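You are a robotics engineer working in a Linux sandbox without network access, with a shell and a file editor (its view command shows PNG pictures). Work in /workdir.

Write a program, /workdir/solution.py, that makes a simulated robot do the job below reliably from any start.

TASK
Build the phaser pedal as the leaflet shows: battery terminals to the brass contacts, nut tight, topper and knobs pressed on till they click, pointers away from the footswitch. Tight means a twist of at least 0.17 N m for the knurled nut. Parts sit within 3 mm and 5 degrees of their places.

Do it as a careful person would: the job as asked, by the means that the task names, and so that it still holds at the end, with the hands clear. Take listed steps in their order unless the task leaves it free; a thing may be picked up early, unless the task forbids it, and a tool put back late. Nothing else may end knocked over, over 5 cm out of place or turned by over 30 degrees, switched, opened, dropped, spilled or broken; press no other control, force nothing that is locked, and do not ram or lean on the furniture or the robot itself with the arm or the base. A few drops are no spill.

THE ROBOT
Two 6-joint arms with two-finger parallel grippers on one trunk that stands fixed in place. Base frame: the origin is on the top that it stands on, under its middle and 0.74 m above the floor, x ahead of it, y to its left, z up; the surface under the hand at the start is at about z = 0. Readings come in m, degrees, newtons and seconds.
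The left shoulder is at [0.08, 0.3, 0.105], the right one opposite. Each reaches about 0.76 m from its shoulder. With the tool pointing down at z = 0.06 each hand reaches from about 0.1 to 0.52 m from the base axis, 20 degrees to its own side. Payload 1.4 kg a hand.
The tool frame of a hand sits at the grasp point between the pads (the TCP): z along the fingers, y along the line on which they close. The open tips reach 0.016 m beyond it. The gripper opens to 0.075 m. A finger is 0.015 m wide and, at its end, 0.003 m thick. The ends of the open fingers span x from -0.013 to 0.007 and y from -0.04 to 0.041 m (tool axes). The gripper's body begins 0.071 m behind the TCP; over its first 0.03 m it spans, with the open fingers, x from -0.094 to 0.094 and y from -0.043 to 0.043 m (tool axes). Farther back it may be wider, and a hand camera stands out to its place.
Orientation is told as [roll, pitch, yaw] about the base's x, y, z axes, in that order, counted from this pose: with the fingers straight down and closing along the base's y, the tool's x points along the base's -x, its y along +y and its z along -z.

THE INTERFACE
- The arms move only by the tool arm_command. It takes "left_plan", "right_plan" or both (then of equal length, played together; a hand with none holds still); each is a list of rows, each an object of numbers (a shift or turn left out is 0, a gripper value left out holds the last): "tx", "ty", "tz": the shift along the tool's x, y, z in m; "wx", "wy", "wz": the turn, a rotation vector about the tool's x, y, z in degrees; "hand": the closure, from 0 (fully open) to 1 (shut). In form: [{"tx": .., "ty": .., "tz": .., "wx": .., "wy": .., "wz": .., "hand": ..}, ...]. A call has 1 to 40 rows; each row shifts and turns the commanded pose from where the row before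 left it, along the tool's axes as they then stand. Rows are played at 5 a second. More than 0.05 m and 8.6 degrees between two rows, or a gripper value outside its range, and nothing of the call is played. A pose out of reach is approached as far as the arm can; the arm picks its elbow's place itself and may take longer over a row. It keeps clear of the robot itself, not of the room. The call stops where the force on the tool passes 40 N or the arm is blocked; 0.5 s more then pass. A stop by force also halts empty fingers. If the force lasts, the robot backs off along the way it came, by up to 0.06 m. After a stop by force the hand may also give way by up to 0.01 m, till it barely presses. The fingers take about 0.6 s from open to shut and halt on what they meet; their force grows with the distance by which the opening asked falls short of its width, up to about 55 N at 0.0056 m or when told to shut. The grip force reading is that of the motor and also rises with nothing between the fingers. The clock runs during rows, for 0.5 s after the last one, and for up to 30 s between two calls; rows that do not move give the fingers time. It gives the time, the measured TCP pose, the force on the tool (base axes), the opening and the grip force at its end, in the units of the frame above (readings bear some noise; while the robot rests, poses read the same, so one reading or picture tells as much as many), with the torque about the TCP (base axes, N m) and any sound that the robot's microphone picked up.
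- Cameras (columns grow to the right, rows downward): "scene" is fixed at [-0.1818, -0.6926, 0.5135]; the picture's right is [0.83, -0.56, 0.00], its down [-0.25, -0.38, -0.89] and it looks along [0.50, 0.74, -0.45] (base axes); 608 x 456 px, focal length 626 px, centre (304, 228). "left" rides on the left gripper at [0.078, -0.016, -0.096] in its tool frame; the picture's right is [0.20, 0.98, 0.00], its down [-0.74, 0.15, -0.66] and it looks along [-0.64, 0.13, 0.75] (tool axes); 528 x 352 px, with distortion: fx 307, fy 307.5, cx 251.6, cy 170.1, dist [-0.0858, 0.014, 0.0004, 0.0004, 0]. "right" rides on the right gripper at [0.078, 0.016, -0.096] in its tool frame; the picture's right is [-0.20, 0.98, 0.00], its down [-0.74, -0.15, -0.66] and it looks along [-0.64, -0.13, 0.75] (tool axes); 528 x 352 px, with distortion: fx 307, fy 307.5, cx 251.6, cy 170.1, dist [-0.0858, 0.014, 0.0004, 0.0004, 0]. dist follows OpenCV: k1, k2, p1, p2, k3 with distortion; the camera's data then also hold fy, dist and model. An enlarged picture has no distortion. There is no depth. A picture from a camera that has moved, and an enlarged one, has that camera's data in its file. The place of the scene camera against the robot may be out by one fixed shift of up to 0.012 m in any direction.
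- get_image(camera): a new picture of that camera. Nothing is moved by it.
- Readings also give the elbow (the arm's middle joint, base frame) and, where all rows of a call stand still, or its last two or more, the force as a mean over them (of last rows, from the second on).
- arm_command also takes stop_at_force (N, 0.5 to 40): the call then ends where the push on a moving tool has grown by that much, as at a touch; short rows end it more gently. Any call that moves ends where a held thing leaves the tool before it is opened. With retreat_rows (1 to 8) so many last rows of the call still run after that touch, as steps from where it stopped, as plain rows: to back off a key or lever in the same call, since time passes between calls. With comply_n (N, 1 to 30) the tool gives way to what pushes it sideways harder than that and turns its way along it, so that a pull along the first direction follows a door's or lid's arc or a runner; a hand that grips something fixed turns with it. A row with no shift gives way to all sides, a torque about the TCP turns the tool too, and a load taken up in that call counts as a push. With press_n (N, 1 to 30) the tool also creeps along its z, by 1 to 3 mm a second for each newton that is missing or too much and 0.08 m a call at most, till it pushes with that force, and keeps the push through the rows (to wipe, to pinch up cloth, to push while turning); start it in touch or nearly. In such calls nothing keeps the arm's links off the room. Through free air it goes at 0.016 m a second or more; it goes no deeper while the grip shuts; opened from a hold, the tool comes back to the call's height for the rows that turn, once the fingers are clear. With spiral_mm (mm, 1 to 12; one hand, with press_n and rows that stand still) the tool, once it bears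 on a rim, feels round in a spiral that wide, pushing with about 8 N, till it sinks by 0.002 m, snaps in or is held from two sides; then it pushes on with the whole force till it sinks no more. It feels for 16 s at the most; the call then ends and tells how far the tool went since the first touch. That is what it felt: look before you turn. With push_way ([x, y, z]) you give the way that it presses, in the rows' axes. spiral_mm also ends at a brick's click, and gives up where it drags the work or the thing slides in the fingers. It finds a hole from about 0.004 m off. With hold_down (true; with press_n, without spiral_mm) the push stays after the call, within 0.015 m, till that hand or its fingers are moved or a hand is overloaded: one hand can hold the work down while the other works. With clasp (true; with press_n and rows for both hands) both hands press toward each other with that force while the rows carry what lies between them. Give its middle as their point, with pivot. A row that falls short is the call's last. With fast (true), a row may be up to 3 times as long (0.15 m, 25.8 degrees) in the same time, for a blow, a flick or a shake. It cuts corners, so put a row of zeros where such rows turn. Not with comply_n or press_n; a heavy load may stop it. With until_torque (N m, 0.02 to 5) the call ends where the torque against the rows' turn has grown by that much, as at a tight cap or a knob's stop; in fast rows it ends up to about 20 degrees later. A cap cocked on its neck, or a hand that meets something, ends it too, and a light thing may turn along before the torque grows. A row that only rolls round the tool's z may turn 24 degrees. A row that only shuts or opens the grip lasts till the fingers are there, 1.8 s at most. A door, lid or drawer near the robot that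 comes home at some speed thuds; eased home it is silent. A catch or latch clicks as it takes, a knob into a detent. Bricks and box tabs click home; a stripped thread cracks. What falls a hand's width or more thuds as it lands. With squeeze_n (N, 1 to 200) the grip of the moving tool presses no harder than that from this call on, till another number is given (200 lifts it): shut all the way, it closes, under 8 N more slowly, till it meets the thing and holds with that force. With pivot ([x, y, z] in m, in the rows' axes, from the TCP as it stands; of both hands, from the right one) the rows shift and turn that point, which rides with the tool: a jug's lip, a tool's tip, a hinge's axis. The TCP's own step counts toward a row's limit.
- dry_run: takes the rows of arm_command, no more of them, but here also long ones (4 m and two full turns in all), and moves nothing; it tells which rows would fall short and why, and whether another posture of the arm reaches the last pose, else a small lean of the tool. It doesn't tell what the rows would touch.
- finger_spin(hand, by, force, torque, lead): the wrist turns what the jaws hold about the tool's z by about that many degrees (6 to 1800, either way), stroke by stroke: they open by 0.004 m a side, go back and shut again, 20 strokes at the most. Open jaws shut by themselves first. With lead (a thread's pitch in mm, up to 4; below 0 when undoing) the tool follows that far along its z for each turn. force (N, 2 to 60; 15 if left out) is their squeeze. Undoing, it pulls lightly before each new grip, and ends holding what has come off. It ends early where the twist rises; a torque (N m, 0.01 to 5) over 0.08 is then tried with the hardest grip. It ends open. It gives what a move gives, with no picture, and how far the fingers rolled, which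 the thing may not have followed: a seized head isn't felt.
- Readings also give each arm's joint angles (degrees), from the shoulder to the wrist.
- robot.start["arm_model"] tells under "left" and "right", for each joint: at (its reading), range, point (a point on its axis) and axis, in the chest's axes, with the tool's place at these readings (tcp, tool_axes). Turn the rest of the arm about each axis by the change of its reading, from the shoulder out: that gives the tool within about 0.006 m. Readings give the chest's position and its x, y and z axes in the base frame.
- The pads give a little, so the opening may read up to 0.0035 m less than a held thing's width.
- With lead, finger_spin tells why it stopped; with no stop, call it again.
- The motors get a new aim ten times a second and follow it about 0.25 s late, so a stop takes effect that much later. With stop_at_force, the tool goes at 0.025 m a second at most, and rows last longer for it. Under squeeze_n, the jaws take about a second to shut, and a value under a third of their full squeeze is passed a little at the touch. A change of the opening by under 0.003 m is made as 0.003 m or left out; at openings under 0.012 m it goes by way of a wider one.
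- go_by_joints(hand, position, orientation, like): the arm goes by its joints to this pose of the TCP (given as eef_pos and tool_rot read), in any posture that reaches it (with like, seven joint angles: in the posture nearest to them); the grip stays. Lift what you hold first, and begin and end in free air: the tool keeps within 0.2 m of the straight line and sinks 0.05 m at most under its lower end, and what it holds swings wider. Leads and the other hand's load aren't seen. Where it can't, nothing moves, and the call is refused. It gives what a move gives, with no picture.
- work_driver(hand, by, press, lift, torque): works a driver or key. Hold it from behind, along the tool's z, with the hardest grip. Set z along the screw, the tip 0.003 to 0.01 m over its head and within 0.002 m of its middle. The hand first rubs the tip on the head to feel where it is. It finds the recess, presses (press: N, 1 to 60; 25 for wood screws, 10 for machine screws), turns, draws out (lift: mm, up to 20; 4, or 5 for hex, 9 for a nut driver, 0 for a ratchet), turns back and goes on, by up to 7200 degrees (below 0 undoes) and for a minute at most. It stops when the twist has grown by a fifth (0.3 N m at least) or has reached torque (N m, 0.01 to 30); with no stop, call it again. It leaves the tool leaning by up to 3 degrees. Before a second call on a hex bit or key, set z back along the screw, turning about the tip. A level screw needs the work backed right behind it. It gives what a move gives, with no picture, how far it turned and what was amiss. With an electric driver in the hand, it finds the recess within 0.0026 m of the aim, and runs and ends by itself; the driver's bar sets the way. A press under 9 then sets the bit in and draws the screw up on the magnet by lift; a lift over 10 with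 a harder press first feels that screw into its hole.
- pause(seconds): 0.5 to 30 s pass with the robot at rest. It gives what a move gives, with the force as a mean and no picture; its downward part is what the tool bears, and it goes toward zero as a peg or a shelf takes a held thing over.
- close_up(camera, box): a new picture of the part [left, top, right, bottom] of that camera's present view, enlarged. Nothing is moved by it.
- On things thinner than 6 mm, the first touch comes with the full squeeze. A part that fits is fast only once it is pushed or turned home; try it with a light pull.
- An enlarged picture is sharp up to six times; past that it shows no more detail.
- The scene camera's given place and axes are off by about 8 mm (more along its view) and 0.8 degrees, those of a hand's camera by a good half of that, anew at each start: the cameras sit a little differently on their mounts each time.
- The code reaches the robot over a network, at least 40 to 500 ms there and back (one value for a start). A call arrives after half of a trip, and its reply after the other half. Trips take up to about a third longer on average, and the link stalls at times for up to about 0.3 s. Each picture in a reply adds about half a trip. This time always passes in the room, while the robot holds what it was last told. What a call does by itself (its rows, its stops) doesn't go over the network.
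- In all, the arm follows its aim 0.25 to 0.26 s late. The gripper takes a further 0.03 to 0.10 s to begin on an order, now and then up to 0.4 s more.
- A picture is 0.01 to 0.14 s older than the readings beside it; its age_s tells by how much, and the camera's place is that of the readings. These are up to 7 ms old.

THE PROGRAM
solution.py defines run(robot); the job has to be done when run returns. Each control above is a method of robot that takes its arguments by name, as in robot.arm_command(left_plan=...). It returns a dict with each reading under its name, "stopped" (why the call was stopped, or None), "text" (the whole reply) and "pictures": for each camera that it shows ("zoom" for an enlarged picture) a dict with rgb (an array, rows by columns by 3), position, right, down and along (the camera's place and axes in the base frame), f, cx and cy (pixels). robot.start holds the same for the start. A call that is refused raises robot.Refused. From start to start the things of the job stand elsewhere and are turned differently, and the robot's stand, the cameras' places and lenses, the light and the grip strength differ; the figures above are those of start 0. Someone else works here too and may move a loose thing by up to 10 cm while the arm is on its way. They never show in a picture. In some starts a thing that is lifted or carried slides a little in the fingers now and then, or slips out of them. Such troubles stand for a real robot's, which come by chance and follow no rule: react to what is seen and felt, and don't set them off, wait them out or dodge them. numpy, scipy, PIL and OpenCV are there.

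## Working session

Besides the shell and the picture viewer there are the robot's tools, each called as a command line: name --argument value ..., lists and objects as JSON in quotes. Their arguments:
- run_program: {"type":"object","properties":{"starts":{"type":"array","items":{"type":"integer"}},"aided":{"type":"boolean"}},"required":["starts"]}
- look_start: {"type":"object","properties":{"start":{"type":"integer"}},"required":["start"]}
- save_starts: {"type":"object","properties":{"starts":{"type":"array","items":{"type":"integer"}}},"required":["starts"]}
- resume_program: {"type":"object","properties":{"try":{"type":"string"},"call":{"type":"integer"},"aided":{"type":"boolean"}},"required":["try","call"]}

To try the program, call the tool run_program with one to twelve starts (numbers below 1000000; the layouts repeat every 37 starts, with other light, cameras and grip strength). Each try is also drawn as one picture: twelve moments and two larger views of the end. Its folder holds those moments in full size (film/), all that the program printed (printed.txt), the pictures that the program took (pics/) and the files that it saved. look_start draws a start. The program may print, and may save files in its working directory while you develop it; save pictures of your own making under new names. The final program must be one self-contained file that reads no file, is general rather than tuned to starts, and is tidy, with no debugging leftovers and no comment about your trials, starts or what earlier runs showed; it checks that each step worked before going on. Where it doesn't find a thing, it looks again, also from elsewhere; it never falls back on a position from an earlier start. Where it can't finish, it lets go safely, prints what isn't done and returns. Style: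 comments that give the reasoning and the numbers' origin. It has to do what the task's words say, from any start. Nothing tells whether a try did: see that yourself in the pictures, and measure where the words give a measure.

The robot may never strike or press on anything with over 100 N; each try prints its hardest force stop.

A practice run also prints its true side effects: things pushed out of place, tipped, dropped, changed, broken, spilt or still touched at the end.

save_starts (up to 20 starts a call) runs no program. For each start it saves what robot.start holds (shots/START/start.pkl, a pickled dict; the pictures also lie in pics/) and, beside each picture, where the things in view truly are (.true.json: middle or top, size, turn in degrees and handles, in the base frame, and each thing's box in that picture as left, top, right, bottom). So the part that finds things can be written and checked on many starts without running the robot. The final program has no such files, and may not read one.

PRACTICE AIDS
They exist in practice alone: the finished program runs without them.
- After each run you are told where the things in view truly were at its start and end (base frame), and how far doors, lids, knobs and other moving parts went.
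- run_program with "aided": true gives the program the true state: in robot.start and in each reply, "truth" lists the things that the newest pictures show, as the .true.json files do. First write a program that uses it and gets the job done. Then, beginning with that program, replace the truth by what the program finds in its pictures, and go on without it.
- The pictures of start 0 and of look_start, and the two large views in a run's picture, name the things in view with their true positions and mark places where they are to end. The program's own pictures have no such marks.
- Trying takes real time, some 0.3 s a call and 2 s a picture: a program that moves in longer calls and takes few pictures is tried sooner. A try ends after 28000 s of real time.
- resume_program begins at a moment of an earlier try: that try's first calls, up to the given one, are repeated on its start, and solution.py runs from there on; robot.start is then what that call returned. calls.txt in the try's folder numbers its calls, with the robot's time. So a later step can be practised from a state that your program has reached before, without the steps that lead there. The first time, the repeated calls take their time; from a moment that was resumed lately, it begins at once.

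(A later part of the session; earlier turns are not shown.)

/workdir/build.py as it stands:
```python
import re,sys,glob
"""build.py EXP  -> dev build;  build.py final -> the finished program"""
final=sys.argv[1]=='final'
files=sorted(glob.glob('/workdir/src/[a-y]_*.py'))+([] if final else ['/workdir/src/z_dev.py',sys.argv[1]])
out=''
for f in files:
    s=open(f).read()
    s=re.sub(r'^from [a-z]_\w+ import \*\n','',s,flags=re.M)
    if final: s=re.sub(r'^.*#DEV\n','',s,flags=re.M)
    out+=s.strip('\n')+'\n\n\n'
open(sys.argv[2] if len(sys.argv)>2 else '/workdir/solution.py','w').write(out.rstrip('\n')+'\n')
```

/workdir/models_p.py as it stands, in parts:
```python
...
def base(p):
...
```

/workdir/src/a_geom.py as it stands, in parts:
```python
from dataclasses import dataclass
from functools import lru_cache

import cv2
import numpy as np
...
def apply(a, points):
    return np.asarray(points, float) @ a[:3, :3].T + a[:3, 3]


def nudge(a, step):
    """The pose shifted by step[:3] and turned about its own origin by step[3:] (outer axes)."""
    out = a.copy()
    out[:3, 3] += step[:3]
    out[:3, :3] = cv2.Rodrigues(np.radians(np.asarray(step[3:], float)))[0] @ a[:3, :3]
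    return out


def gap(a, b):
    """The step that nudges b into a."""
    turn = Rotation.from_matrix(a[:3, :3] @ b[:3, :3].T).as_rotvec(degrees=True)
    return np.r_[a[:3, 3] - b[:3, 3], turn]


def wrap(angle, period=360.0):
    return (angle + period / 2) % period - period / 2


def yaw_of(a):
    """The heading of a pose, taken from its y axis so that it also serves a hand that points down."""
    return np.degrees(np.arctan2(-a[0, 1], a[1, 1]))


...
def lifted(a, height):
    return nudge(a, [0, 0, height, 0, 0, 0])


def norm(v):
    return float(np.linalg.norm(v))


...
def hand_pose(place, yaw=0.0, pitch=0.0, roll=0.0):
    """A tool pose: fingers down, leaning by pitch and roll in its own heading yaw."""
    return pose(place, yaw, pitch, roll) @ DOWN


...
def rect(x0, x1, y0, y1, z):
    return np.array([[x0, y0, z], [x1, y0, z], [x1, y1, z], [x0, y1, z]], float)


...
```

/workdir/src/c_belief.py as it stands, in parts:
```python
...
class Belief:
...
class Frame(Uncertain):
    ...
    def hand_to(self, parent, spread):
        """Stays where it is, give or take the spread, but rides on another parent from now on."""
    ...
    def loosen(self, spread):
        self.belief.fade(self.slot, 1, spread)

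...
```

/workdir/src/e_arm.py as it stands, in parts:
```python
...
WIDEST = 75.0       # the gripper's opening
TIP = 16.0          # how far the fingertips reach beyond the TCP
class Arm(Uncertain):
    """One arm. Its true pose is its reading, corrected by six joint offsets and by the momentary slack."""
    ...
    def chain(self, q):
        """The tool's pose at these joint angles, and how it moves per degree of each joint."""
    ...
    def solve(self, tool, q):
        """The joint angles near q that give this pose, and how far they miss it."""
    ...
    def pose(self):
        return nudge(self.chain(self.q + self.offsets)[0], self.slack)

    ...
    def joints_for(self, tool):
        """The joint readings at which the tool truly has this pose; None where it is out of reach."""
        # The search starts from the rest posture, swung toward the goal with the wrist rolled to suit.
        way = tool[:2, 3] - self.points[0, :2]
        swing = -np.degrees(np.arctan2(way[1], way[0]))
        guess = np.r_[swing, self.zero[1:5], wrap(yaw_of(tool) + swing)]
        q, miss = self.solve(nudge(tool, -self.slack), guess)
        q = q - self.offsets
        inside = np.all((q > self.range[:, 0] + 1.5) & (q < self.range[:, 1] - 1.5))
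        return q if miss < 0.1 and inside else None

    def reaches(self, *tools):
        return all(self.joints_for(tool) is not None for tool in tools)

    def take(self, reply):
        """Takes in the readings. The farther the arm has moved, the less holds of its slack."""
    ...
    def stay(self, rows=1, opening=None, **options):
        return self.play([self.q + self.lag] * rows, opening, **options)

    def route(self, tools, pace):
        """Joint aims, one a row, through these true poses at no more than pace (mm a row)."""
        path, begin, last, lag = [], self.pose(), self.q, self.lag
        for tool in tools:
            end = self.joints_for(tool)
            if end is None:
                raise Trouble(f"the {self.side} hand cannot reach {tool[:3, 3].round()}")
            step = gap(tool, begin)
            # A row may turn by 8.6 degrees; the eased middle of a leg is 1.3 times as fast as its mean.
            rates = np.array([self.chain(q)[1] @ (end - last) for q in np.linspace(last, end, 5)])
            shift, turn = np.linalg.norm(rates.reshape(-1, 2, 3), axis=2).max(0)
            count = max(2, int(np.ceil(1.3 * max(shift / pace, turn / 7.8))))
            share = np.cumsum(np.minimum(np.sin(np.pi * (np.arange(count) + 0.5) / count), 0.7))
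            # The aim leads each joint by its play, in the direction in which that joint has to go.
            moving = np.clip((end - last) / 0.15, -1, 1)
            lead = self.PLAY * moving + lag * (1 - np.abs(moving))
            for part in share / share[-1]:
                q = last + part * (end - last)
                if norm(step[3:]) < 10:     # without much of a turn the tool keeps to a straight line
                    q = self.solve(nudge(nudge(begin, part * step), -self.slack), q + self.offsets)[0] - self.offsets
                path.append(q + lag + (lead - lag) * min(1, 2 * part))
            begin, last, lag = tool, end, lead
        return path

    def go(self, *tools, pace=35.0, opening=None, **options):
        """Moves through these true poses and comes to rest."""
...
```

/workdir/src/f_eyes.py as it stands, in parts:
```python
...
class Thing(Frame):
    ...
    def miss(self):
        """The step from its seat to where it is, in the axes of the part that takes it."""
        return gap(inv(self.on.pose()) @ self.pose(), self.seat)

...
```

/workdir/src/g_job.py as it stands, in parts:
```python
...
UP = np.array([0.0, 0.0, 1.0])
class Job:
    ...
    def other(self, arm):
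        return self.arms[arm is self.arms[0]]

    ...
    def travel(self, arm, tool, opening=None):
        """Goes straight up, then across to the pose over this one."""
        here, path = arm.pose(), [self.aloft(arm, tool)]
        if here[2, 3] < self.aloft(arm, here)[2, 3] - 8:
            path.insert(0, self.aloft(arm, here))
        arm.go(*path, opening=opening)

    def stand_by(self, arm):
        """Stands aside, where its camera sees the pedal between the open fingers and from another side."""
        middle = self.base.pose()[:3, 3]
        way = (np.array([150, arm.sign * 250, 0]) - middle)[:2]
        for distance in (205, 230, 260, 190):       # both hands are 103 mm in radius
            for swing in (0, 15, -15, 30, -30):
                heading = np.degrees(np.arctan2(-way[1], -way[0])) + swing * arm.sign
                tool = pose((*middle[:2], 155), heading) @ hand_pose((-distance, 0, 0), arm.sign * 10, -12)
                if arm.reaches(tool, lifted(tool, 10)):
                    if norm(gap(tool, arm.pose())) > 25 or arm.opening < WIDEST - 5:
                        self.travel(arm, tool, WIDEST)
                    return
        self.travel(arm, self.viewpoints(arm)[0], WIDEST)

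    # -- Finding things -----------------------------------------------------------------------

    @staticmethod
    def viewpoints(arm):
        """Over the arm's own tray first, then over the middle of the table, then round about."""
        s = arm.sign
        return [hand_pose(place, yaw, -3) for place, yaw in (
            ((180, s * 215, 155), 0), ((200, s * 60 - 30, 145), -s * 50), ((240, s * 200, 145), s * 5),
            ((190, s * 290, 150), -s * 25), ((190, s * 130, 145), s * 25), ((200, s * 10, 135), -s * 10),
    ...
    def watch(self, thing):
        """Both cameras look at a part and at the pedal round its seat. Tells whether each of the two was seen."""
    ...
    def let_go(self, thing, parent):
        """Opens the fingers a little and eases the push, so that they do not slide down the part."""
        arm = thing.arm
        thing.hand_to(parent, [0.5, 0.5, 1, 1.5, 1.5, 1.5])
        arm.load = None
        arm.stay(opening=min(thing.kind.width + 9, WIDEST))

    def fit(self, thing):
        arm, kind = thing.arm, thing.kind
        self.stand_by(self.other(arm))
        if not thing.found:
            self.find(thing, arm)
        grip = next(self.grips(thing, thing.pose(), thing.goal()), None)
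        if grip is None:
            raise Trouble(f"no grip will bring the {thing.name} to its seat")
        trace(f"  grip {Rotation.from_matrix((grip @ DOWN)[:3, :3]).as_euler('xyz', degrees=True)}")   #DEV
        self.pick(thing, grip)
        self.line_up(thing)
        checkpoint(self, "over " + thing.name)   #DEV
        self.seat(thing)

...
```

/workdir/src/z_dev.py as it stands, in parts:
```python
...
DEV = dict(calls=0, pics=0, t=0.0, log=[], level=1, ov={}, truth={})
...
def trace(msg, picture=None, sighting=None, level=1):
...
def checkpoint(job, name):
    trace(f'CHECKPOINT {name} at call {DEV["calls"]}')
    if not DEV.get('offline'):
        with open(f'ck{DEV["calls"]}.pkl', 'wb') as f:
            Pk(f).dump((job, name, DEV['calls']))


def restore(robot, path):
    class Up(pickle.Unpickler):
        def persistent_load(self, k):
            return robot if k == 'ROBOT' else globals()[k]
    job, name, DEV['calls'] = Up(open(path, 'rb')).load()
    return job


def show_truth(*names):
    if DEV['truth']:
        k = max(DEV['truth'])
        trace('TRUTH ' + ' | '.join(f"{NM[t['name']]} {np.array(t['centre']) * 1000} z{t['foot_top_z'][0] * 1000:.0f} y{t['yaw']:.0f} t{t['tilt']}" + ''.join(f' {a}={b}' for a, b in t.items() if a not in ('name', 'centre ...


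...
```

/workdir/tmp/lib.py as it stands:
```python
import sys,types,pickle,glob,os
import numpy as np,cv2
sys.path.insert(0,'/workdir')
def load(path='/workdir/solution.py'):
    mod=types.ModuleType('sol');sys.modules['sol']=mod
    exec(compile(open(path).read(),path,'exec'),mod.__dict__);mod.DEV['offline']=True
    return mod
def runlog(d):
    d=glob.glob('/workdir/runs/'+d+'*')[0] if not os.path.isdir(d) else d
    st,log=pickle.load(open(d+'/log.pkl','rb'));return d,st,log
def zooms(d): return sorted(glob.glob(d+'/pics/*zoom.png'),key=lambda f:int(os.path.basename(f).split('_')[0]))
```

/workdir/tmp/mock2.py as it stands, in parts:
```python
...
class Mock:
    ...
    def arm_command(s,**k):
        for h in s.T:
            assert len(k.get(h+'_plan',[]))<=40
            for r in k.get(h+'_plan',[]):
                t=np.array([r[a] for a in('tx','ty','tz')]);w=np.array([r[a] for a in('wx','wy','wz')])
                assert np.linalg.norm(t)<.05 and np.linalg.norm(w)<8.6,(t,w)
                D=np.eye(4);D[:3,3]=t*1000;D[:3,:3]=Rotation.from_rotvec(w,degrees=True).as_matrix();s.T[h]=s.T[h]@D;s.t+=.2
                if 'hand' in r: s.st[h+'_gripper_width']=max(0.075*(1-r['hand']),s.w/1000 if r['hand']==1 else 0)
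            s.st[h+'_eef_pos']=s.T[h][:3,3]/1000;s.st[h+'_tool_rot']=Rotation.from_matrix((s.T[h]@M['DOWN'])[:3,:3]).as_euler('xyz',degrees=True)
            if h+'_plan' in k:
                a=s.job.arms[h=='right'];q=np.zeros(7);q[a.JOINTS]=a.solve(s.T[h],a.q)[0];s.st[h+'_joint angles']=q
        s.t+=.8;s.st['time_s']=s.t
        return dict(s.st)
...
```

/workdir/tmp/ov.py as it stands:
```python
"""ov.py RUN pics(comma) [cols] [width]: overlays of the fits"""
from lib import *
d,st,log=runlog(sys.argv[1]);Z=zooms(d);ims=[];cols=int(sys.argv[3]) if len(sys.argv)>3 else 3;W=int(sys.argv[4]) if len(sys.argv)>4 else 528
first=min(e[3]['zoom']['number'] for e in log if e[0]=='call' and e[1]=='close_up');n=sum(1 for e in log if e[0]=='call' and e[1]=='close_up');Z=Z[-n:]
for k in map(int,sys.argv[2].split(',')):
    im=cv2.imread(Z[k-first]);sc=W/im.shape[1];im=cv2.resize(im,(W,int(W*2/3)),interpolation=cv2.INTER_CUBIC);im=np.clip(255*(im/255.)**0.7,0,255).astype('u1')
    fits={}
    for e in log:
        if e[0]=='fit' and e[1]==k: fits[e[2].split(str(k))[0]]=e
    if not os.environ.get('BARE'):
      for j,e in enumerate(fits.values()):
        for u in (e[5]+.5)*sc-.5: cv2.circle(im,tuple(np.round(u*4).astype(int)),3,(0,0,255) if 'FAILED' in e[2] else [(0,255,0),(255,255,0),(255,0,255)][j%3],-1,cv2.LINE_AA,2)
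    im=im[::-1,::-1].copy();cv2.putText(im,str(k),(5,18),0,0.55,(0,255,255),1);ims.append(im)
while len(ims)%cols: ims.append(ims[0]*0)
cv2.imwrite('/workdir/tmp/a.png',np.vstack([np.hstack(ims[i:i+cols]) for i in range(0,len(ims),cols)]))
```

View /workdir/tmp/a.png

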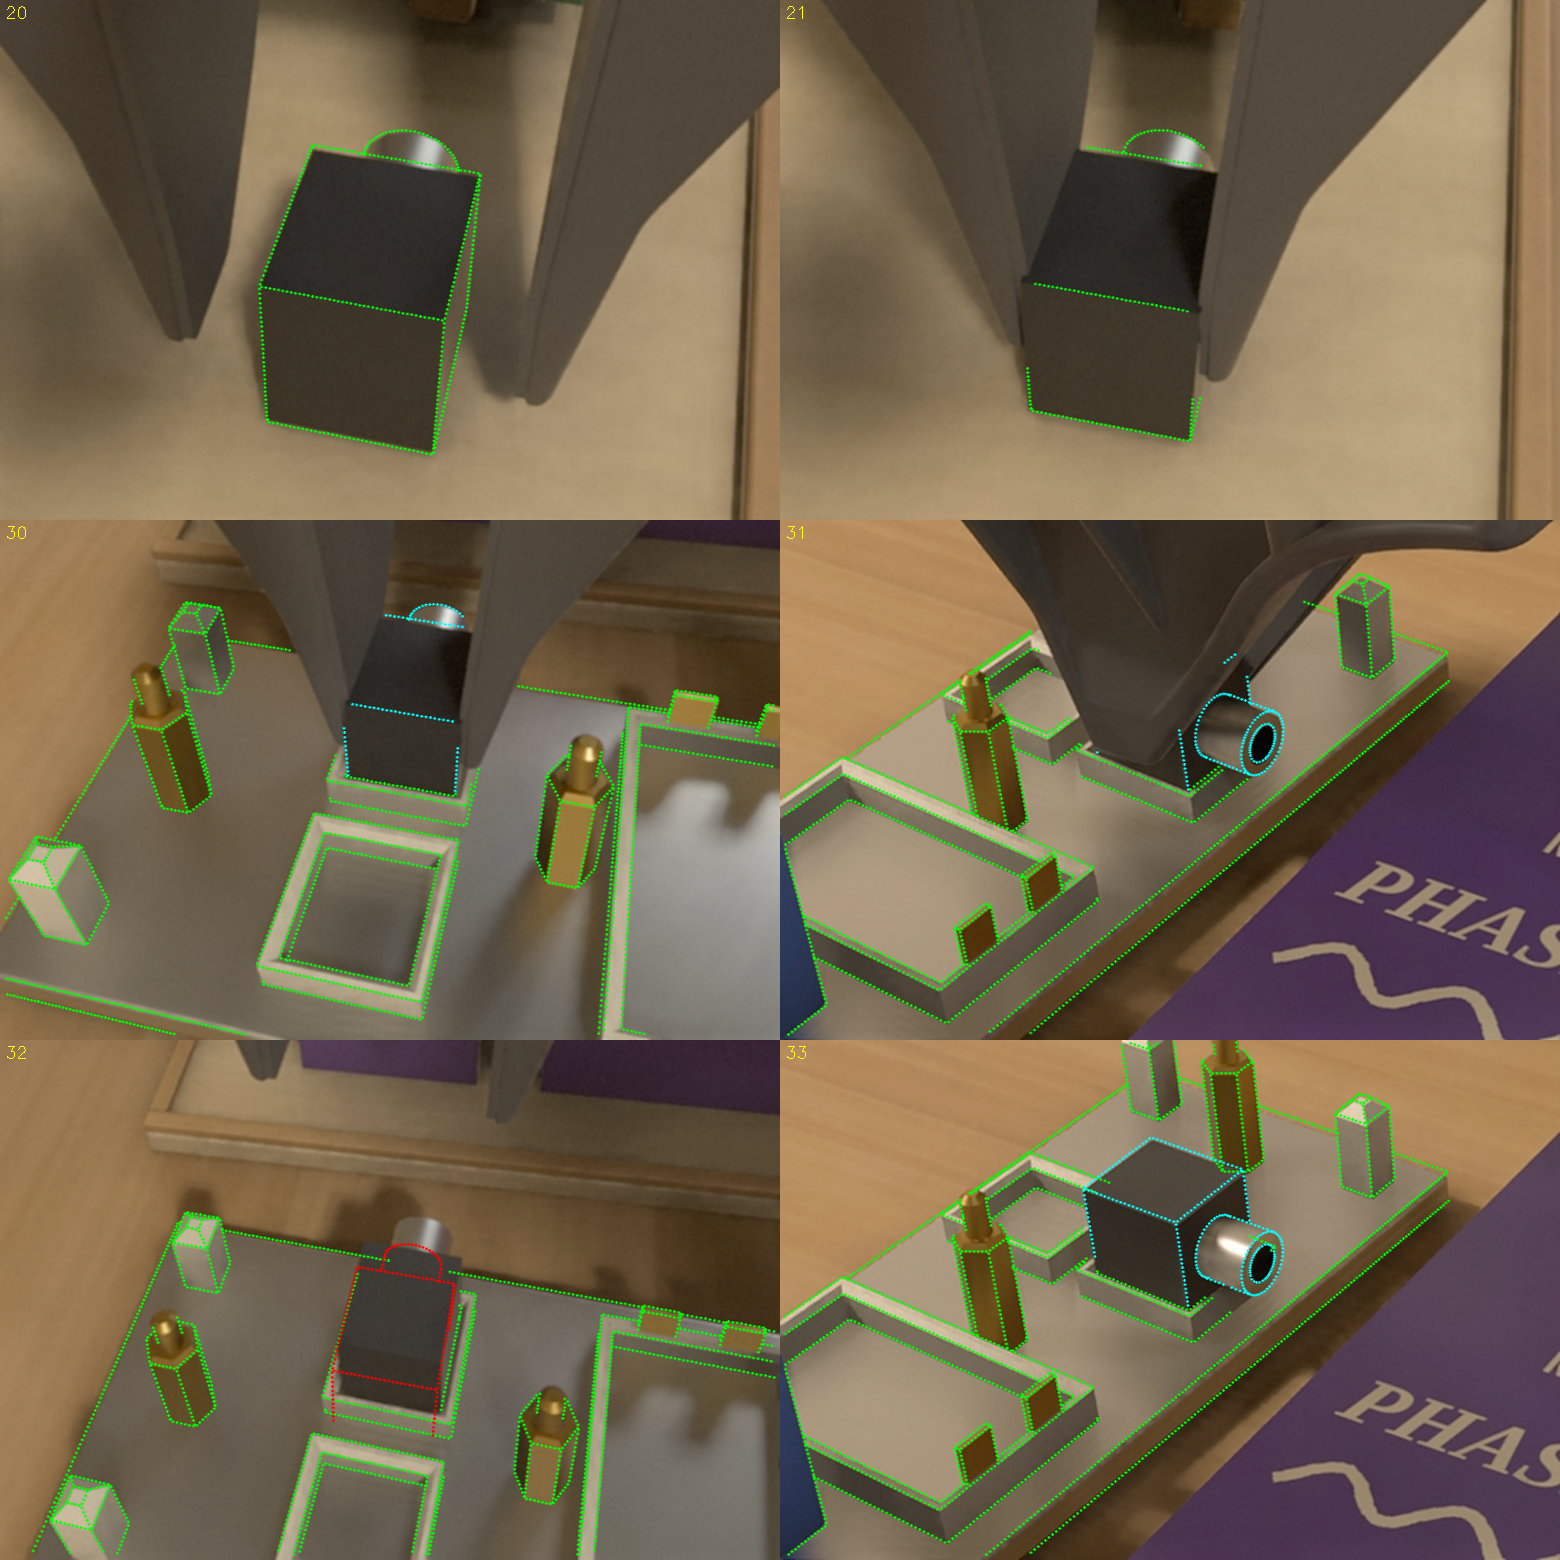

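```bash
cd /workdir/tmp && python3 - <<'E'
from lib import *
d,st,log=runlog('015_start1')
for e in log:
    if e[0]=='call' and e[1]=='finger_spin': print('\n'.join(l for l in e[3]['text'].split('\n') if not l.startswith('left')));print([k for k in e[3] if not k.startswith(('left','right'))]);print([t for t in e[3]['truth'] if 'nut' in t['name']]);break
E
python3 ov.py 015_start1 4,17,18,19,20,23 3 528; ls ../runs/015_start1/film
```

```text
time_s: 316.7
right_eef_pos: [0.254, -0.0332, 0.0668]
right_tool_rot: [0.5, 1.0, -70.7]
right_force: [0.0, -0.1, -0.7]
right_mean force: [-0.48, -0.21, -0.33]
right_moment: [0.04, 0.06, -0.01]
right_gripper_width: 0.075
right_grip_force: 0.0
right_joint angles: [46.8, 8.3, 0.0, 109.2, 61.6, 89.3, 117.5]
right_elbow: [0.0999, -0.2571, 0.3659]
chest position: [-0.0, 0.0001, 0.105]
chest axes: [[1.0, 0.0, 0.0], [0.0, 1.0, 0.0], [0.0, 0.0, 1.0]]
fingers rolled: 3.0
strokes: 3
['stopped', 'text', 'time_s', 'chest position', 'chest axes', 'fingers rolled', 'strokes', 'truth']
[{'name': 'knurled nut', 'centre': [0.254, -0.035, 0.059], 'size': [0.025, 0.025, 0.009], 'yaw': -3.0, 'tilt': 0, 'foot_top_z': [0.055, 0.064]}]
00_0s.png
01_19s.png
02_37s.png
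03_54s.png
04_80s.png
05_104s.png
06_134s.png
07_160s.png
08_190s.png
09_225s.png
10_317s.png
11_470s.png
```

View /workdir/tmp/a.png

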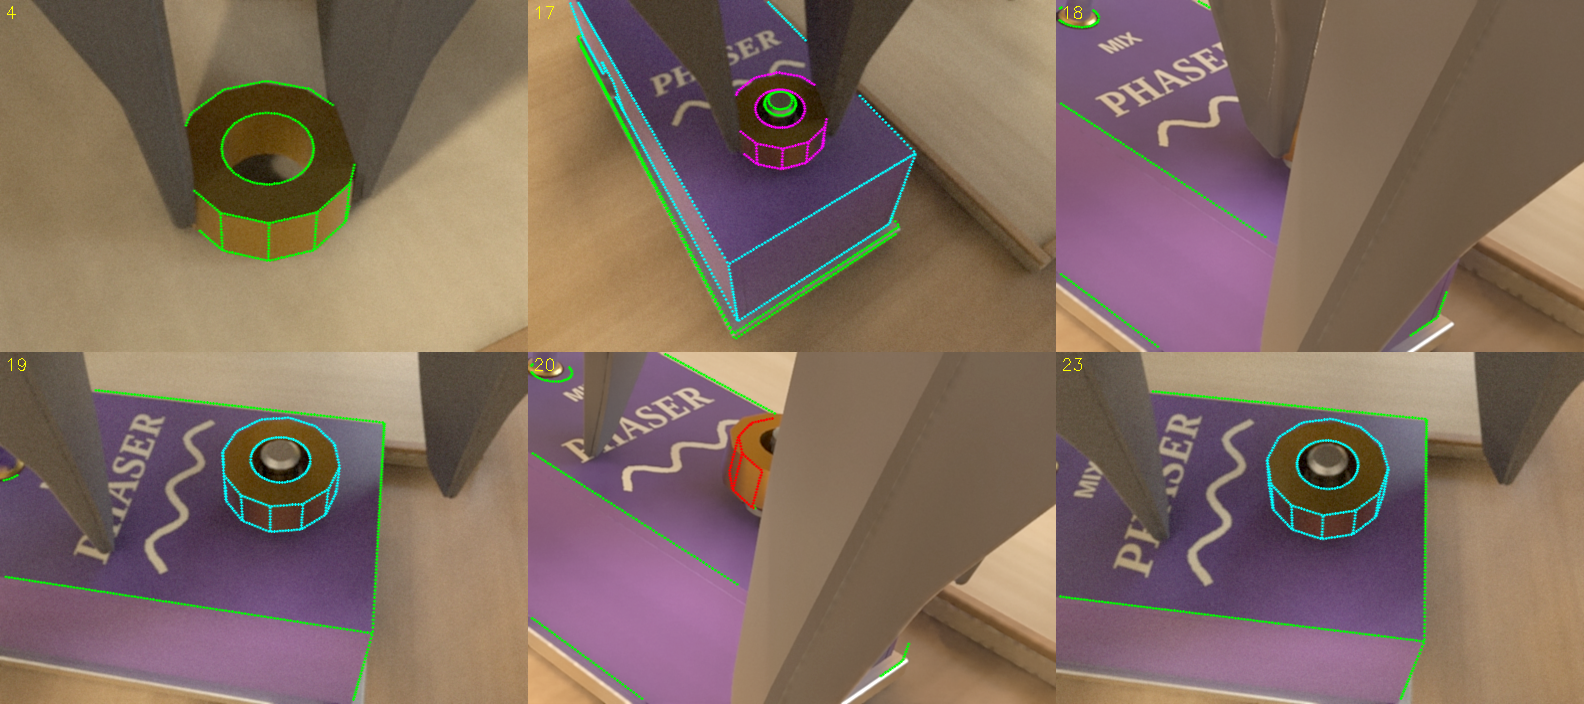

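```bash
cd /workdir && cat > tmp/exp.py <<'E'
def main(robot):
    job = restore(robot, '/workdir/runs/015_start1/ck240.pkl')
    nut, arm = job.nut, job.arms[1]
    def roll(by, step=20, **o):
        n = int(np.ceil(abs(by) / step))
        r = robot.arm_command(right_plan=[{'wz': by / n}] * n, **o); arm.take(r)
        trace(f'roll {by} -> tool {arm.pose()[:3, 3]} {yaw_of(arm.pose()):.0f} q6 {arm.q[5]:.0f} M {r["right_moment"]} F {r["right_force"]}')
    def look():
        nut.loosen([.5, .5, 2, 1, 1, 10]); job.base.loosen([1, 1, 0, 0, 0, 1])
        job.eyes.look(arm, job.shell, job.base, nut, round_about=apply(nut.pose(), rect(-40, 40, -35, 35, 0)))
        trace(f'miss {nut.miss()}'); show_truth('nut', 'base')
    trace(f'q6 {arm.q[5]:.0f} tool {arm.pose()[:3, 3]}')
    roll(40, press_n=3); look()
    for k in range(4):
        job.let_go(nut, job.base)
        trace(f'open tool {arm.pose()[:3, 3]}')
        goal = hand_pose(nut.pose()[:3, 3] + (TIP + 2.5) * UP, yaw_of(arm.pose()))
        arm.go(goal, pace=10)
        roll(-180)
        look()
        goal = hand_pose(nut.pose()[:3, 3] + (TIP + 2.5) * UP, yaw_of(arm.pose()))
        arm.go(goal, pace=10)
        arm.stay(opening=0, squeeze_n=20); nut.hand_to(arm, [.5, .5, .5, 1, 1, 5]); arm.load = nut
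        roll(180, press_n=3); look()
        checkpoint(job, 'stroke')
E
python3 build.py tmp/exp.py
```

```text
(no output)
```

resume_program --try "015_start1" --call 240 --aided true

```text
start 1: the program ran to its end; ended at 265 s after 11 calls; force stops 0; side effects: phaser shell is still touched; picture: runs/016_start1/film.png
truly, at the start (base frame, m): pedal base middle [0.302, -0.036, 0.034], turned -93.0 degrees; pedal jack middle [0.233, 0.246, 0.016], turned -68.0 degrees; pedal jack middle [0.284, 0.267, 0.016], turned -68.0 degrees; block battery middle [0.358, 0.253, 0.015], turned -68.0 degrees; phaser circuit board middle [0.278, 0.188, 0.032], turned -68.0 degrees; pedal shell middle [0.291, -0.143, 0.027], turned -90.0 degrees; knurled nut middle [0.231, -0.2, 0.011], turned 0.0 degrees; footswitch topper middle [0.261, -0.244, 0.013], turned 0.0 degrees; pointer knob middle [0.321, -0.245, 0.015], turned -90.0 degrees; teal band t-shirt middle [0.513, -0.271, 0.032], its own corners (two of the hem, then the upper outer ends) [[0.434, -0.275, 0.001], [0.506, -0.267, 0.001], [0.562, -0.369, 0.001], [0.458, -0.194, 0.001]], the middle of its top edge [0.597, -0.293, 0.005], 21% lying open; pedal electronics board middle [0.304, 0.231, 0.008], turned -68.0 degrees; pedal leaflet middle [0.595, 0.293, 0.133], turned -91.0 degrees; pedal hardware board middle [0.291, -0.183, 0.005], turned -90.0 degrees; lantern pane middle [0.363, 0.447, -0.217], turned -90.0 degrees; lantern pane middle [0.311, 0.447, -0.217], turned -90.0 degrees; lantern glass board middle [0.285, 0.355, -0.24], turned -90.0 degrees
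truly, at the end (base frame, m): pedal base middle [0.302, -0.036, 0.034], turned -93.0 degrees; pedal jack middle [0.331, -0.019, 0.017], turned 87.0 degrees; phaser circuit board middle [0.334, -0.038, 0.044], turned -93.0 degrees; pedal shell middle [0.302, -0.036, 0.028], turned -92.0 degrees; knurled nut middle [0.253, -0.034, 0.059], turned 177.0 degrees; footswitch topper middle [0.261, -0.244, 0.013], turned 0.0 degrees; pointer knob middle [0.291, -0.2, 0.015], turned -90.0 degrees; pointer knob middle [0.321, -0.245, 0.015], turned -90.0 degrees; pointer knob middle [0.351, -0.201, 0.015], turned -90.0 degrees; pedal hardware board middle [0.291, -0.182, 0.005], turned -90.0 degrees; pedal electronics board middle [0.304, 0.231, 0.008], turned -68.0 degrees; teal band t-shirt middle [0.513, -0.271, 0.032], its own corners (two of the hem, then the upper outer ends) [[0.434, -0.275, 0.001], [0.506, -0.267, 0.001], [0.562, -0.369, 0.001], [0.458, -0.194, 0.001]], the middle of its top edge [0.597, -0.293, 0.005], 21% lying open; pedal leaflet middle [0.595, 0.293, 0.133], turned -91.0 degrees
240   0.0 q6 69 tool [253.55 -34.99  71.26]
241 252.2 roll 40 -> tool [252.66 -34.87  70.47] -63 q6 109 M [-0.06, -0.02, 0.09] F [-3.0, -2.3, 1.9]
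242 252.2 miss [ -0.01   0.45   5.95   0.76   0.33 -37.22]
242 252.2 TRUTH base [302. -36.  34.] z0 y-93 t0 | nut [253. -34.  59.] z55 y-41 t0
243 254.2 open tool [253.53 -35.63  71.52]
245 257.7 roll -180 -> tool [256.06 -30.7   66.65] 78 q6 -22 M [0.1, 0.01, -0.01] F [-1.0, -1.3, 0.9]
246 257.7 miss [  0.43   0.45   6.3   -0.32   0.08 -38.03]
246 257.7 TRUTH base [302. -36.  34.] z0 y-93 t0 | nut [253. -34.  59.] z55 y-41 t0
249 263.2 roll 180 -> tool [252.68 -29.91  64.89] -71 q6 117 M [-0.15, -0.01, -0.01] F [2.7, 4.3, 4.3]
250 263.2 miss [  0.16   0.97   6.49  -0.33  -0.84 174.98]
250 263.2 TRUTH base [302. -36.  34.] z0 y-93 t0 | nut [253. -34.  59.] z54 y177 t0
251 265.1 open tool [251.93 -28.98  66.21]
Traceback (most recent call last):
  File "solution.py", line 1408, in run
    main(robot)
    ~~~~^^^^^^^
  File "solution.py", line 1434, in main
    arm.go(goal, pace=10)
    ~~~~~~^^^^^^^^^^^^^^^
  File "solution.py", line 771, in go
    path = self.route(tools, pace)
  File "solution.py", line 751, in route
    raise Trouble(f"the {self.side} hand cannot reach {tool[:3, 3].round()}")
<run_path>.Trouble: the right hand cannot reach [254. -34.  73.]

real 24.59601593017578 cpu 1.365696238
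```

```bash
cd /workdir/tmp && python3 - <<'E'
from lib import *
np.set_printoptions(precision=2,suppress=True,linewidth=220)
d,st,log=runlog('016_start1')
print(st['right_joint angles'],st['right_eef_pos'],st['right_tool_rot'])
for e in log:
    if e[0]=='call' and e[1]=='arm_command':
        r=e[3];P=e[2]['right_plan'];print(len(P),np.array([sum(p.get(k,0) for p in P)*(1000 if k[0]=='t' else 1) for k in('tx','ty','tz','wx','wy','wz')]),r['time_s'],r['right_joint angles'],r['right_eef_pos'],r['right_tool_rot'],r['right_gripper_width'],[l for l in r['text'].split('\n') if not l.startswith(('left','right_','chest','time'))])
    elif e[0]=='call': print('   cam',e[3]['zoom']['position'],np.array(e[3]['zoom']['along']))
d,st,log=runlog('014_start1');m=st['arm_model']['right']
for k in m: print(k,m[k])
E
```

```text
[46.4, 15.8, 0.0, 98.5, 65.0, 89.4, 69.1] [0.2543, -0.0336, 0.073] [0.8, 0.3, -22.6]
2 [ 0.  0.  0.  0.  0. 40.] 252.2 [46.6, 8.9, 0.0, 107.2, 62.7, 89.4, 108.9] [0.253, -0.0333, 0.0723] [0.9, 0.9, -62.3] 0.0224 ["right joints allow a turn about the tool's z of: [0.0, -160.0]"]
   cam [0.23 0.04 0.17] [ 0.18 -0.61 -0.77]
1 [0. 0. 0. 0. 0. 0.] 254.2 [46.4, 8.8, 0.0, 107.2, 62.8, 89.3, 108.9] [0.2533, -0.034, 0.073] [0.8, 1.1, -62.5] 0.0333 ["right joints allow a turn about the tool's z of: [0.0, -150.0]"]
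3 [ 1.73 -0.1   0.71  1.01 -0.92  0.16] 255.5 [46.8, 10.4, 0.0, 106.5, 63.4, 90.1, 109.7] [0.2534, -0.0336, 0.067] [-0.3, -0.2, -62.9] 0.0333 ["right joints allow a turn about the tool's z of: [0.0, -140.0]"]
9 [   0.    0.    0.    0.    0. -180.] 257.7 [56.9, 23.1, 0.0, 89.7, 66.7, 90.0, -21.9] [0.2563, -0.0295, 0.0678] [-0.2, -0.4, 78.8] 0.0333 ['right hand out of reach, approached as far as the arm can: row 8 (row 8: the arm would meet the other arm; short by 0.0 m and 18.0 degrees)', "right joints allow a turn about the tool's z of: [150.0, -10.0]"]
   cam [ 0.22 -0.1   0.16] [ 0.26  0.61 -0.75]
3 [ 6.94  1.46 -5.83 -0.74  0.28  0.26] 259.4 [56.6, 22.5, 0.0, 90.5, 68.0, 89.7, -22.2] [0.2521, -0.037, 0.0687] [0.6, 0.8, 78.8] 0.0333 ["right joints allow a turn about the tool's z of: [150.0, -20.0]"]
1 [0. 0. 0. 0. 0. 0.] 260.9 [56.7, 22.3, 0.0, 90.8, 67.6, 89.8, -22.3] [0.2525, -0.0371, 0.0686] [0.4, 0.6, 79.0] 0.0232 ["right joints allow a turn about the tool's z of: [150.0, -20.0]"]
9 [  0.   0.   0.   0.   0. 180.] 263.2 [46.8, 8.7, 0.0, 109.0, 61.4, 87.9, 117.3] [0.2523, -0.0291, 0.067] [-0.1, 2.3, -70.5] 0.0227 ['right hand out of reach, approached as far as the arm can: row 8 (row 8: joint 6 at its end (1 is at the shoulder); short by 0.0 m and 10.0 degrees)', "right joints allow a turn about the tool's z of: [0.0, -180.0]"]
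   cam [0.24 0.05 0.17] [ 0.08 -0.62 -0.78]
1 [0. 0. 0. 0. 0. 0.] 265.1 [46.9, 8.7, 0.0, 108.9, 61.3, 87.8, 117.2] [0.2518, -0.0284, 0.0674] [-0.1, 2.4, -70.3] 0.0336 ["right joints allow a turn about the tool's z of: [0.0, -130.0]"]
at [0.38, 26.63, 0.0, 73.38, 81.83, 89.69, 0.38]
range [[-148.0, 173.0], [-88.0, 118.0], [0.0, 0.0], [2.0, 175.0], [-88.0, 88.0], [2.0, 178.0], [-118.0, 118.0]]
point [[0.06, -0.3, -0.0409], [0.08, -0.2998, 0.0], [0.08, -0.2998, 0.0], [0.1983, -0.299, 0.236], [0.45, -0.2974, 0.2525], [0.4871, -0.2971, 0.1773], [0.4465, -0.2972, 0.1433]]
axis [[0.0, 0.0, 1.0], [-0.0067, 1.0, 0.0], [0.0, 0.0, 0.0], [-0.0067, 1.0, 0.0], [-0.0067, 1.0, 0.0], [-0.9995, -0.0067, 0.032], [-0.0321, 0.0051, -0.9995]]
slides [False, False, False, False, False, False, False]
tcp [0.3983, -0.2966, 0.0138]
tool_axes [[-0.9995, -0.0001, 0.0321], [0.0001, 1.0, 0.0051], [-0.0321, 0.0051, -0.9995]]
```

```bash
cd /workdir && python3 - <<'E'
s=open('src/e_arm.py').read()
s=s.replace('''                if norm(step[3:]) < 10:     # without much of a turn the tool keeps to a straight line
                    q = self.solve(nudge(nudge(begin, part * step), -self.slack), q + self.offsets)[0] - self.offsets
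''','''                # The TCP lies 44 mm off the wrist's axis; it keeps to a straight line, except in a wide swing.
                if norm(step[3:]) < 15 or norm(step[:3]) < 30:
                    midway = self.chain(q + self.offsets)[0]
                    midway[:3, 3] = begin[:3, 3] + part * step[:3] - self.slack[:3]
                    q = self.solve(midway, q + self.offsets)[0] - self.offsets
''')
s=s.replace("    def route(self, tools, pace):","    def route(self, tools, pace, twirl):").replace("turn / 7.8)","turn / twirl)")
s=s.replace("path = self.route(tools, pace)","path = self.route(tools, pace, 18.0 if options.get(\"fast\") else 7.8)")
s=s.replace('''        guess = np.r_[swing, self.zero[1:5], wrap(yaw_of(tool) + swing)]''','''        guess = np.r_[swing, self.zero[1:5], wrap(swing - yaw_of(tool))]''')
s=s.replace("swing = -np.degrees(","swing = np.degrees(")
open('src/e_arm.py','w').write(s)
s=open('src/g_job.py').read()
old=s[s.index("    def stand_by("):s.index("    # -- Finding things")]
s=s.replace(old,'''    def stand_by(self, arm, target, distance=430):
        """Stands aside, where its camera sees a point from another side, just past the tips of the open fingers."""
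        eye = arm.told_mount[:3, 3]
        ray = np.array([0, 0, TIP + 8]) - eye
        way = target[:2] - arm.points[0, :2]
        for pitch in (-20, -26, -32):
            for swing in (0, 12, -12, 24, -24, 36, -36):
                tool = hand_pose((0, 0, 0), np.degrees(np.arctan2(way[1], way[0])) + swing * arm.sign, pitch)
                tool[:3, 3] = target - apply(tool, eye + distance * ray / norm(ray))
                if norm(tool[:2, 3] - arm.points[0, :2]) > 110 and arm.reaches(tool, lifted(tool, 10)):
                    if norm(gap(tool, arm.pose())) > 30 or arm.opening < WIDEST - 5:
                        self.travel(arm, tool, WIDEST)
                    return
        self.travel(arm, self.viewpoints(arm)[0], WIDEST)

''')
s=s.replace("self.stand_by(self.other(arm))","self.stand_by(self.other(arm), thing.goal()[:3, 3] + 10 * UP)")
s=s.replace("        self.travel(arm, self.viewpoints(arm)[0], WIDEST)\n","        trace('NO STANDBY')   #DEV\n        self.travel(arm, self.viewpoints(arm)[0], WIDEST)\n")
s=s.replace("                    if norm(gap(tool, arm.pose())) > 30 or","                    trace(f'  standby {pitch} {swing} {tool[:3, 3]}')   #DEV\n                    if norm(gap(tool, arm.pose())) > 30 or")
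open('src/g_job.py','w').write(s)
s=open('tmp/mock2.py').read()
s=s.replace("assert np.linalg.norm(t)<.05 and np.linalg.norm(w)<8.6,(t,w)","F=3 if k.get('fast') else 1;assert np.linalg.norm(t)<.05*F and np.linalg.norm(w)<8.6*F,(t,w)")
open('tmp/mock2.py','w').write(s)
E
python3 build.py tmp/exp.py; python3 tmp/mock2.py 1 0 1 10 | grep -E "standby|STAND|\|" | grep -v arm_comm | cut -c1-150 | awk 'NR%3==1 || /\|/'; python3 tmp/mock2.py 0 | cut -c1-200
```

```text
  5  15.0 NO STANDBY
 44 125.6 NO STANDBY
 83 225.1 NO STANDBY
121 321.2   standby -26 0 [127.06 120.82 227.19]
0 353 180 right -90/0 | left  90/0 | batte 0/0 | circu 0/0 | shell 0/0 | nut -15/0 | toppe 0/0 | black 0/0 | cream 0/0 | red k 0/0
152  48.4   standby -20 0 [ 143.57 -168.74  210.17]
191 160.3   standby -20 0 [139.26 134.85 212.04]
230 260.2   standby -26 0 [140.69 143.2  230.54]
1 294 144 right -90/0 | left  90/0 | batte 0/0 | circu 0/0 | shell 0/0 | nut -15/0 | toppe 0/0 | black 0/0
261  49.8   standby -26 0 [ 119.64 -197.65  184.65]
300 157.9   standby -20 0 [140.61 122.75 209.  ]
339 256.6   standby -26 0 [142.8  130.54 227.4 ]
10 350 180 right -90/-5 | left  90/0 | batte 0/0 | circu 0/-5 | shell 0/0 | nut -15/0 | toppe 0/0 | black 0/0 | cream 0/0 | red k 0/0
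0 353 180 right -90/0 | left  90/0 | batte 0/0 | circu 0/0 | shell 0/0 | nut -15/0 | toppe 0/0 | black 0/0 | cream 0/0 | red k 0/0
1 294 144 right -90/0 | left  90/0 | batte 0/0 | circu 0/0 | shell 0/0 | nut -15/0 | toppe 0/0 | black 0/0
2 343 180 right -90/0 | left  90/0 | batte 0/0 | circu 0/0 | shell 0/0 | nut -15/0 | toppe 0/0 | black 0/0 | cream 0/0 | red k 0/0
3 289 144 right -90/0 | left  90/0 | batte 0/0 | circu 0/0 | shell 0/0 | nut -15/0 | toppe 0/0 | black 0/0
4 352 180 right -90/0 | left  90/0 | batte 0/0 | circu 0/0 | shell 0/0 | nut -15/0 | toppe 0/0 | black 0/0 | cream 0/0 | red k 0/0
5 348 180 right -90/0 | left  90/0 | batte 0/0 | circu 0/0 | shell 0/0 | nut -15/0 | toppe 0/0 | black 0/0 | cream 0/0 | red k 0/0
6 349 180 right -90/0 | left  90/0 | batte 0/0 | circu 0/0 | shell 0/0 | nut -15/0 | toppe 0/0 | black 0/0 | cream 0/0 | red k 0/0
7 341 180 right -90/-5 | left  90/0 | batte 0/0 | circu 0/0 | shell 0/0 | nut -15/0 | toppe 0/0 | black 0/0 | cream 0/0 | red k 0/0
8 347 180 right -90/0 | left  90/0 | batte 0/0 | circu 0/-5 | shell 0/0 | nut -15/0 | toppe 0/0 | black 0/0 | cream 0/0 | red k 0/0
9 352 180 right -90/0 | left  90/0 | batte 0/0 | circu 0/0 | shell 0/0 | nut -15/0 | toppe 0/0 | black 0/0 | cream 0/0 | red k 0/0
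10 350 180 right -90/-5 | left  90/0 | batte 0/0 | circu 0/-5 | shell 0/0 | nut -15/0 | toppe 0/0 | black 0/0 | cream 0/0 | red k 0/0
11 292 144 right -90/0 | left  90/0 | batte 0/0 | circu 0/0 | shell 0/0 | nut -15/0 | black 0/0 | cream 0/0
12 354 180 right -90/0 | left  90/0 | batte 0/0 | circu 0/0 | shell 0/0 | nut -15/0 | toppe 0/0 | black 0/0 | cream 0/0 | red k 0/0
13 223 108 right -90/0 | left  90/0 | batte 0/0 | circu 0/0 | shell 0/0 | nut -15/0
14 357 180 right -90/0 | left  90/0 | batte 0/0 | circu 0/0 | shell 0/0 | nut -15/0 | toppe 0/0 | black 0/0 | cream 0/0 | red k 0/0
15 357 180 right -90/0 | left  90/0 | batte 0/0 | circu 0/0 | shell 0/0 | nut -15/0 | toppe 0/0 | black 0/0 | cream 0/0 | red k 0/0
16 290 144 right -90/0 | left  90/0 | batte 0/0 | circu 0/0 | shell 0/0 | nut -15/0 | toppe 0/0 | black 0/0
17 348 180 right -90/0 | left  90/0 | batte 0/0 | circu 0/-5 | shell 0/0 | nut -15/0 | toppe 0/0 | black 0/0 | cream 0/0 | red k 0/0
18 228 108 right -90/0 | left  90/0 | batte 0/0 | circu 0/0 | shell 0/0 | nut -15/0
19 350 180 right -90/0 | left  90/0 | batte 0/0 | circu 0/0 | shell 0/0 | nut -15/0 | toppe 0/0 | black 0/0 | cream 0/0 | red k 0/0
```

```bash
cd /workdir/tmp && python3 - <<'E'
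from lib import *
S=load();st=pickle.load(open('/workdir/shots/8/start.pkl','rb'))
class Rb: start=st
a=S.Arm(Rb,S.Belief(),'right')
for rel in (0,30,-30):
  for p in(-10,-20,-26,-32,-40):
    print(rel,p,[(r,max([z for z in range(100,330,10) if a.reaches(S.hand_pose((60+r*.7,-300+r*.7,z),45+rel,p))],default=0)) for r in(80,110,140,170,200)])
E
```

```text
0 -10 [(80, 140), (110, 160), (140, 180), (170, 190), (200, 200)]
0 -20 [(80, 160), (110, 190), (140, 210), (170, 230), (200, 240)]
0 -26 [(80, 170), (110, 210), (140, 230), (170, 250), (200, 260)]
0 -32 [(80, 190), (110, 230), (140, 250), (170, 270), (200, 290)]
0 -40 [(80, 220), (110, 260), (140, 290), (170, 310), (200, 320)]
30 -10 [(80, 130), (110, 160), (140, 170), (170, 190), (200, 200)]
30 -20 [(80, 140), (110, 170), (140, 200), (170, 210), (200, 230)]
30 -26 [(80, 140), (110, 180), (140, 210), (170, 230), (200, 240)]
30 -32 [(80, 110), (110, 180), (140, 220), (170, 240), (200, 260)]
30 -40 [(80, 0), (110, 150), (140, 220), (170, 260), (200, 290)]
-30 -10 [(80, 130), (110, 160), (140, 170), (170, 190), (200, 200)]
-30 -20 [(80, 140), (110, 170), (140, 200), (170, 210), (200, 230)]
-30 -26 [(80, 140), (110, 180), (140, 210), (170, 230), (200, 240)]
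-30 -32 [(80, 110), (110, 180), (140, 220), (170, 240), (200, 260)]
-30 -40 [(80, 0), (110, 150), (140, 220), (170, 260), (200, 290)]
```

```bash
cd /workdir && python3 - <<'E'
s=open('src/g_job.py').read()
old=s[s.index("    def stand_by("):s.index("    # -- Finding things")]
s=s.replace(old,'''    def stand_by(self, arm, target):
        """Stands aside, where its camera sees a point from another side, just past the tips of the open fingers.
        From 430 mm it sees a quarter of a millimetre, and leaves the working hand room to turn."""
        eye = arm.told_mount[:3, 3]
        ray = (np.array([0, 0, TIP + 8]) - eye) / norm(np.array([0, 0, TIP + 8]) - eye)
        way = target[:2] - arm.points[0, :2]
        for pitch, swing, roll in product((-20, -26, -32), (0, 12, -12, 24, -24, 36, -36), (0, 20, -20)):
            tool = hand_pose((0, 0, 0), np.degrees(np.arctan2(way[1], way[0])) + swing * arm.sign, pitch)
            tool = tool @ nudge(np.eye(4), np.r_[0, 0, 0, roll * ray])
            tool[:3, 3] = target - apply(tool, eye + 430 * ray)
            if norm(tool[:2, 3] - arm.points[0, :2]) > 110 and arm.reaches(tool, lifted(tool, 10)):
                trace(f'  standby {pitch} {swing} {roll} {tool[:3, 3]}')   #DEV
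                if norm(gap(tool, arm.pose())) > 30 or arm.opening < WIDEST - 5:
                    self.travel(arm, tool, WIDEST)
                return
        trace('NO STANDBY')   #DEV
        self.travel(arm, self.viewpoints(arm)[0], WIDEST)

''')
open('src/g_job.py','w').write(s)
s=open('src/a_geom.py').read()
s=s.replace("from functools import lru_cache\n","from functools import lru_cache\nfrom itertools import product\n")
open('src/a_geom.py','w').write(s)
E
cat > tmp/exp.py <<'E'
def main(robot):
    job = restore(robot, '/workdir/runs/015_start1/ck240.pkl')
    nut, arm = job.nut, job.arms[1]
    job.stand_by(job.arms[0], nut.goal()[:3, 3] + 10 * UP)
    def look():
        job.base.loosen([1, 1, 0, 0, 0, 1])
        job.watch(nut)
        trace(f'miss {nut.miss()} tool-nut {arm.pose()[:3, 3] - nut.pose()[:3, 3]} q6 {arm.q[5]:.0f}'); show_truth('nut', 'base')
    def at(yaw, up=2.5):
        return hand_pose(nut.pose()[:3, 3] + (TIP + up) * UP, yaw)
    way = nut.pose()[:2, 3] - arm.points[0, :2]; mid = np.degrees(np.arctan2(way[1], way[0]))
    for k in range(6):
        job.let_go(nut, job.base)
        start = mid + 90; start += wrap(yaw_of(nut.pose()) + 15 - start, 30)
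        arm.go(at(start, 4), fast=True)
        look()
        arm.go(at(start), pace=10)
        arm.stay(opening=0, squeeze_n=20); nut.hand_to(arm, [.5, .5, .5, 1, 1, 5]); arm.load = nut
        r = arm.go(arm.pose() @ pose(yaw=180), **(dict(press_n=4) if k < 3 else dict(fast=True)))
        trace(f'M {r["right_moment"]} F {r["right_force"]}')
        nut.loosen([1, 1, 1, 1, 1, 3])
        look()
        checkpoint(job, 'stroke')
E
python3 build.py tmp/exp.py; python3 tmp/mock2.py 1 | grep -E "standby|STAND" | cut -c10-30 | awk '{print $1,$2,$3,$4}' | sort | uniq -c
```

```text
      7 0 NO STANDBY 
      4 0 standby -20 0
      9 0 standby -20 12
      3 0 standby -26 0
      1 0 standby -26 12
      1 0 standby -32 12
      2 1 NO STANDBY 
      3 1 standby -20 0
      2 1 standby -20 12
      1 1 standby -20 24
      1 1 standby -26 0
      3 2 standby -20 0
      3 2 standby -20 12
      2 2 standby -26 0
      2 2 standby -26 12
      4 3 NO STANDBY 
      2 3 standby -20 0
      1 3 standby -20 12
      2 3 standby -26 24
      1 3 standby -32 12
      3 4 NO STANDBY 
      2 4 standby -20 0
      5 4 standby -20 12
      2 4 standby -26 0
      2 4 standby -26 12
      1 4 standby -32 12
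      3 5 NO STANDBY 
      4 5 standby -20 0
      2 5 standby -20 12
      1 5 standby -20 24
      1 5 standby -26 0
      1 5 standby -32 0
      3 6 NO STANDBY 
      3 6 standby -20 0
      4 6 standby -20 12
      1 6 standby -26 0
      2 6 standby -26 12
      2 6 standby -26 24
      1 7 NO STANDBY 
      1 7 standby -20 0
      1 7 standby -20 12
      1 7 standby -26 0
      1 7 standby -32 0
      1 8 NO STANDBY 
      1 8 standby -20 12
      2 9 NO STANDBY 
      1 9 standby -20 0
      2 9 standby -20 12
      1 9 standby -26 12
     13 NO STANDBY  
      1 standby -20 0 -20
     10 standby -20 0 0
      2 standby -20 0 20
     18 standby -20 12 -20
     11 standby -20 12 20
      1 standby -20 24 -20
      3 standby -26 0 -20
      2 standby -26 0 0
      4 standby -26 12 -20
      4 standby -26 12 20
      1 standby -26 24 -20
      5 standby -32 12 -20
```

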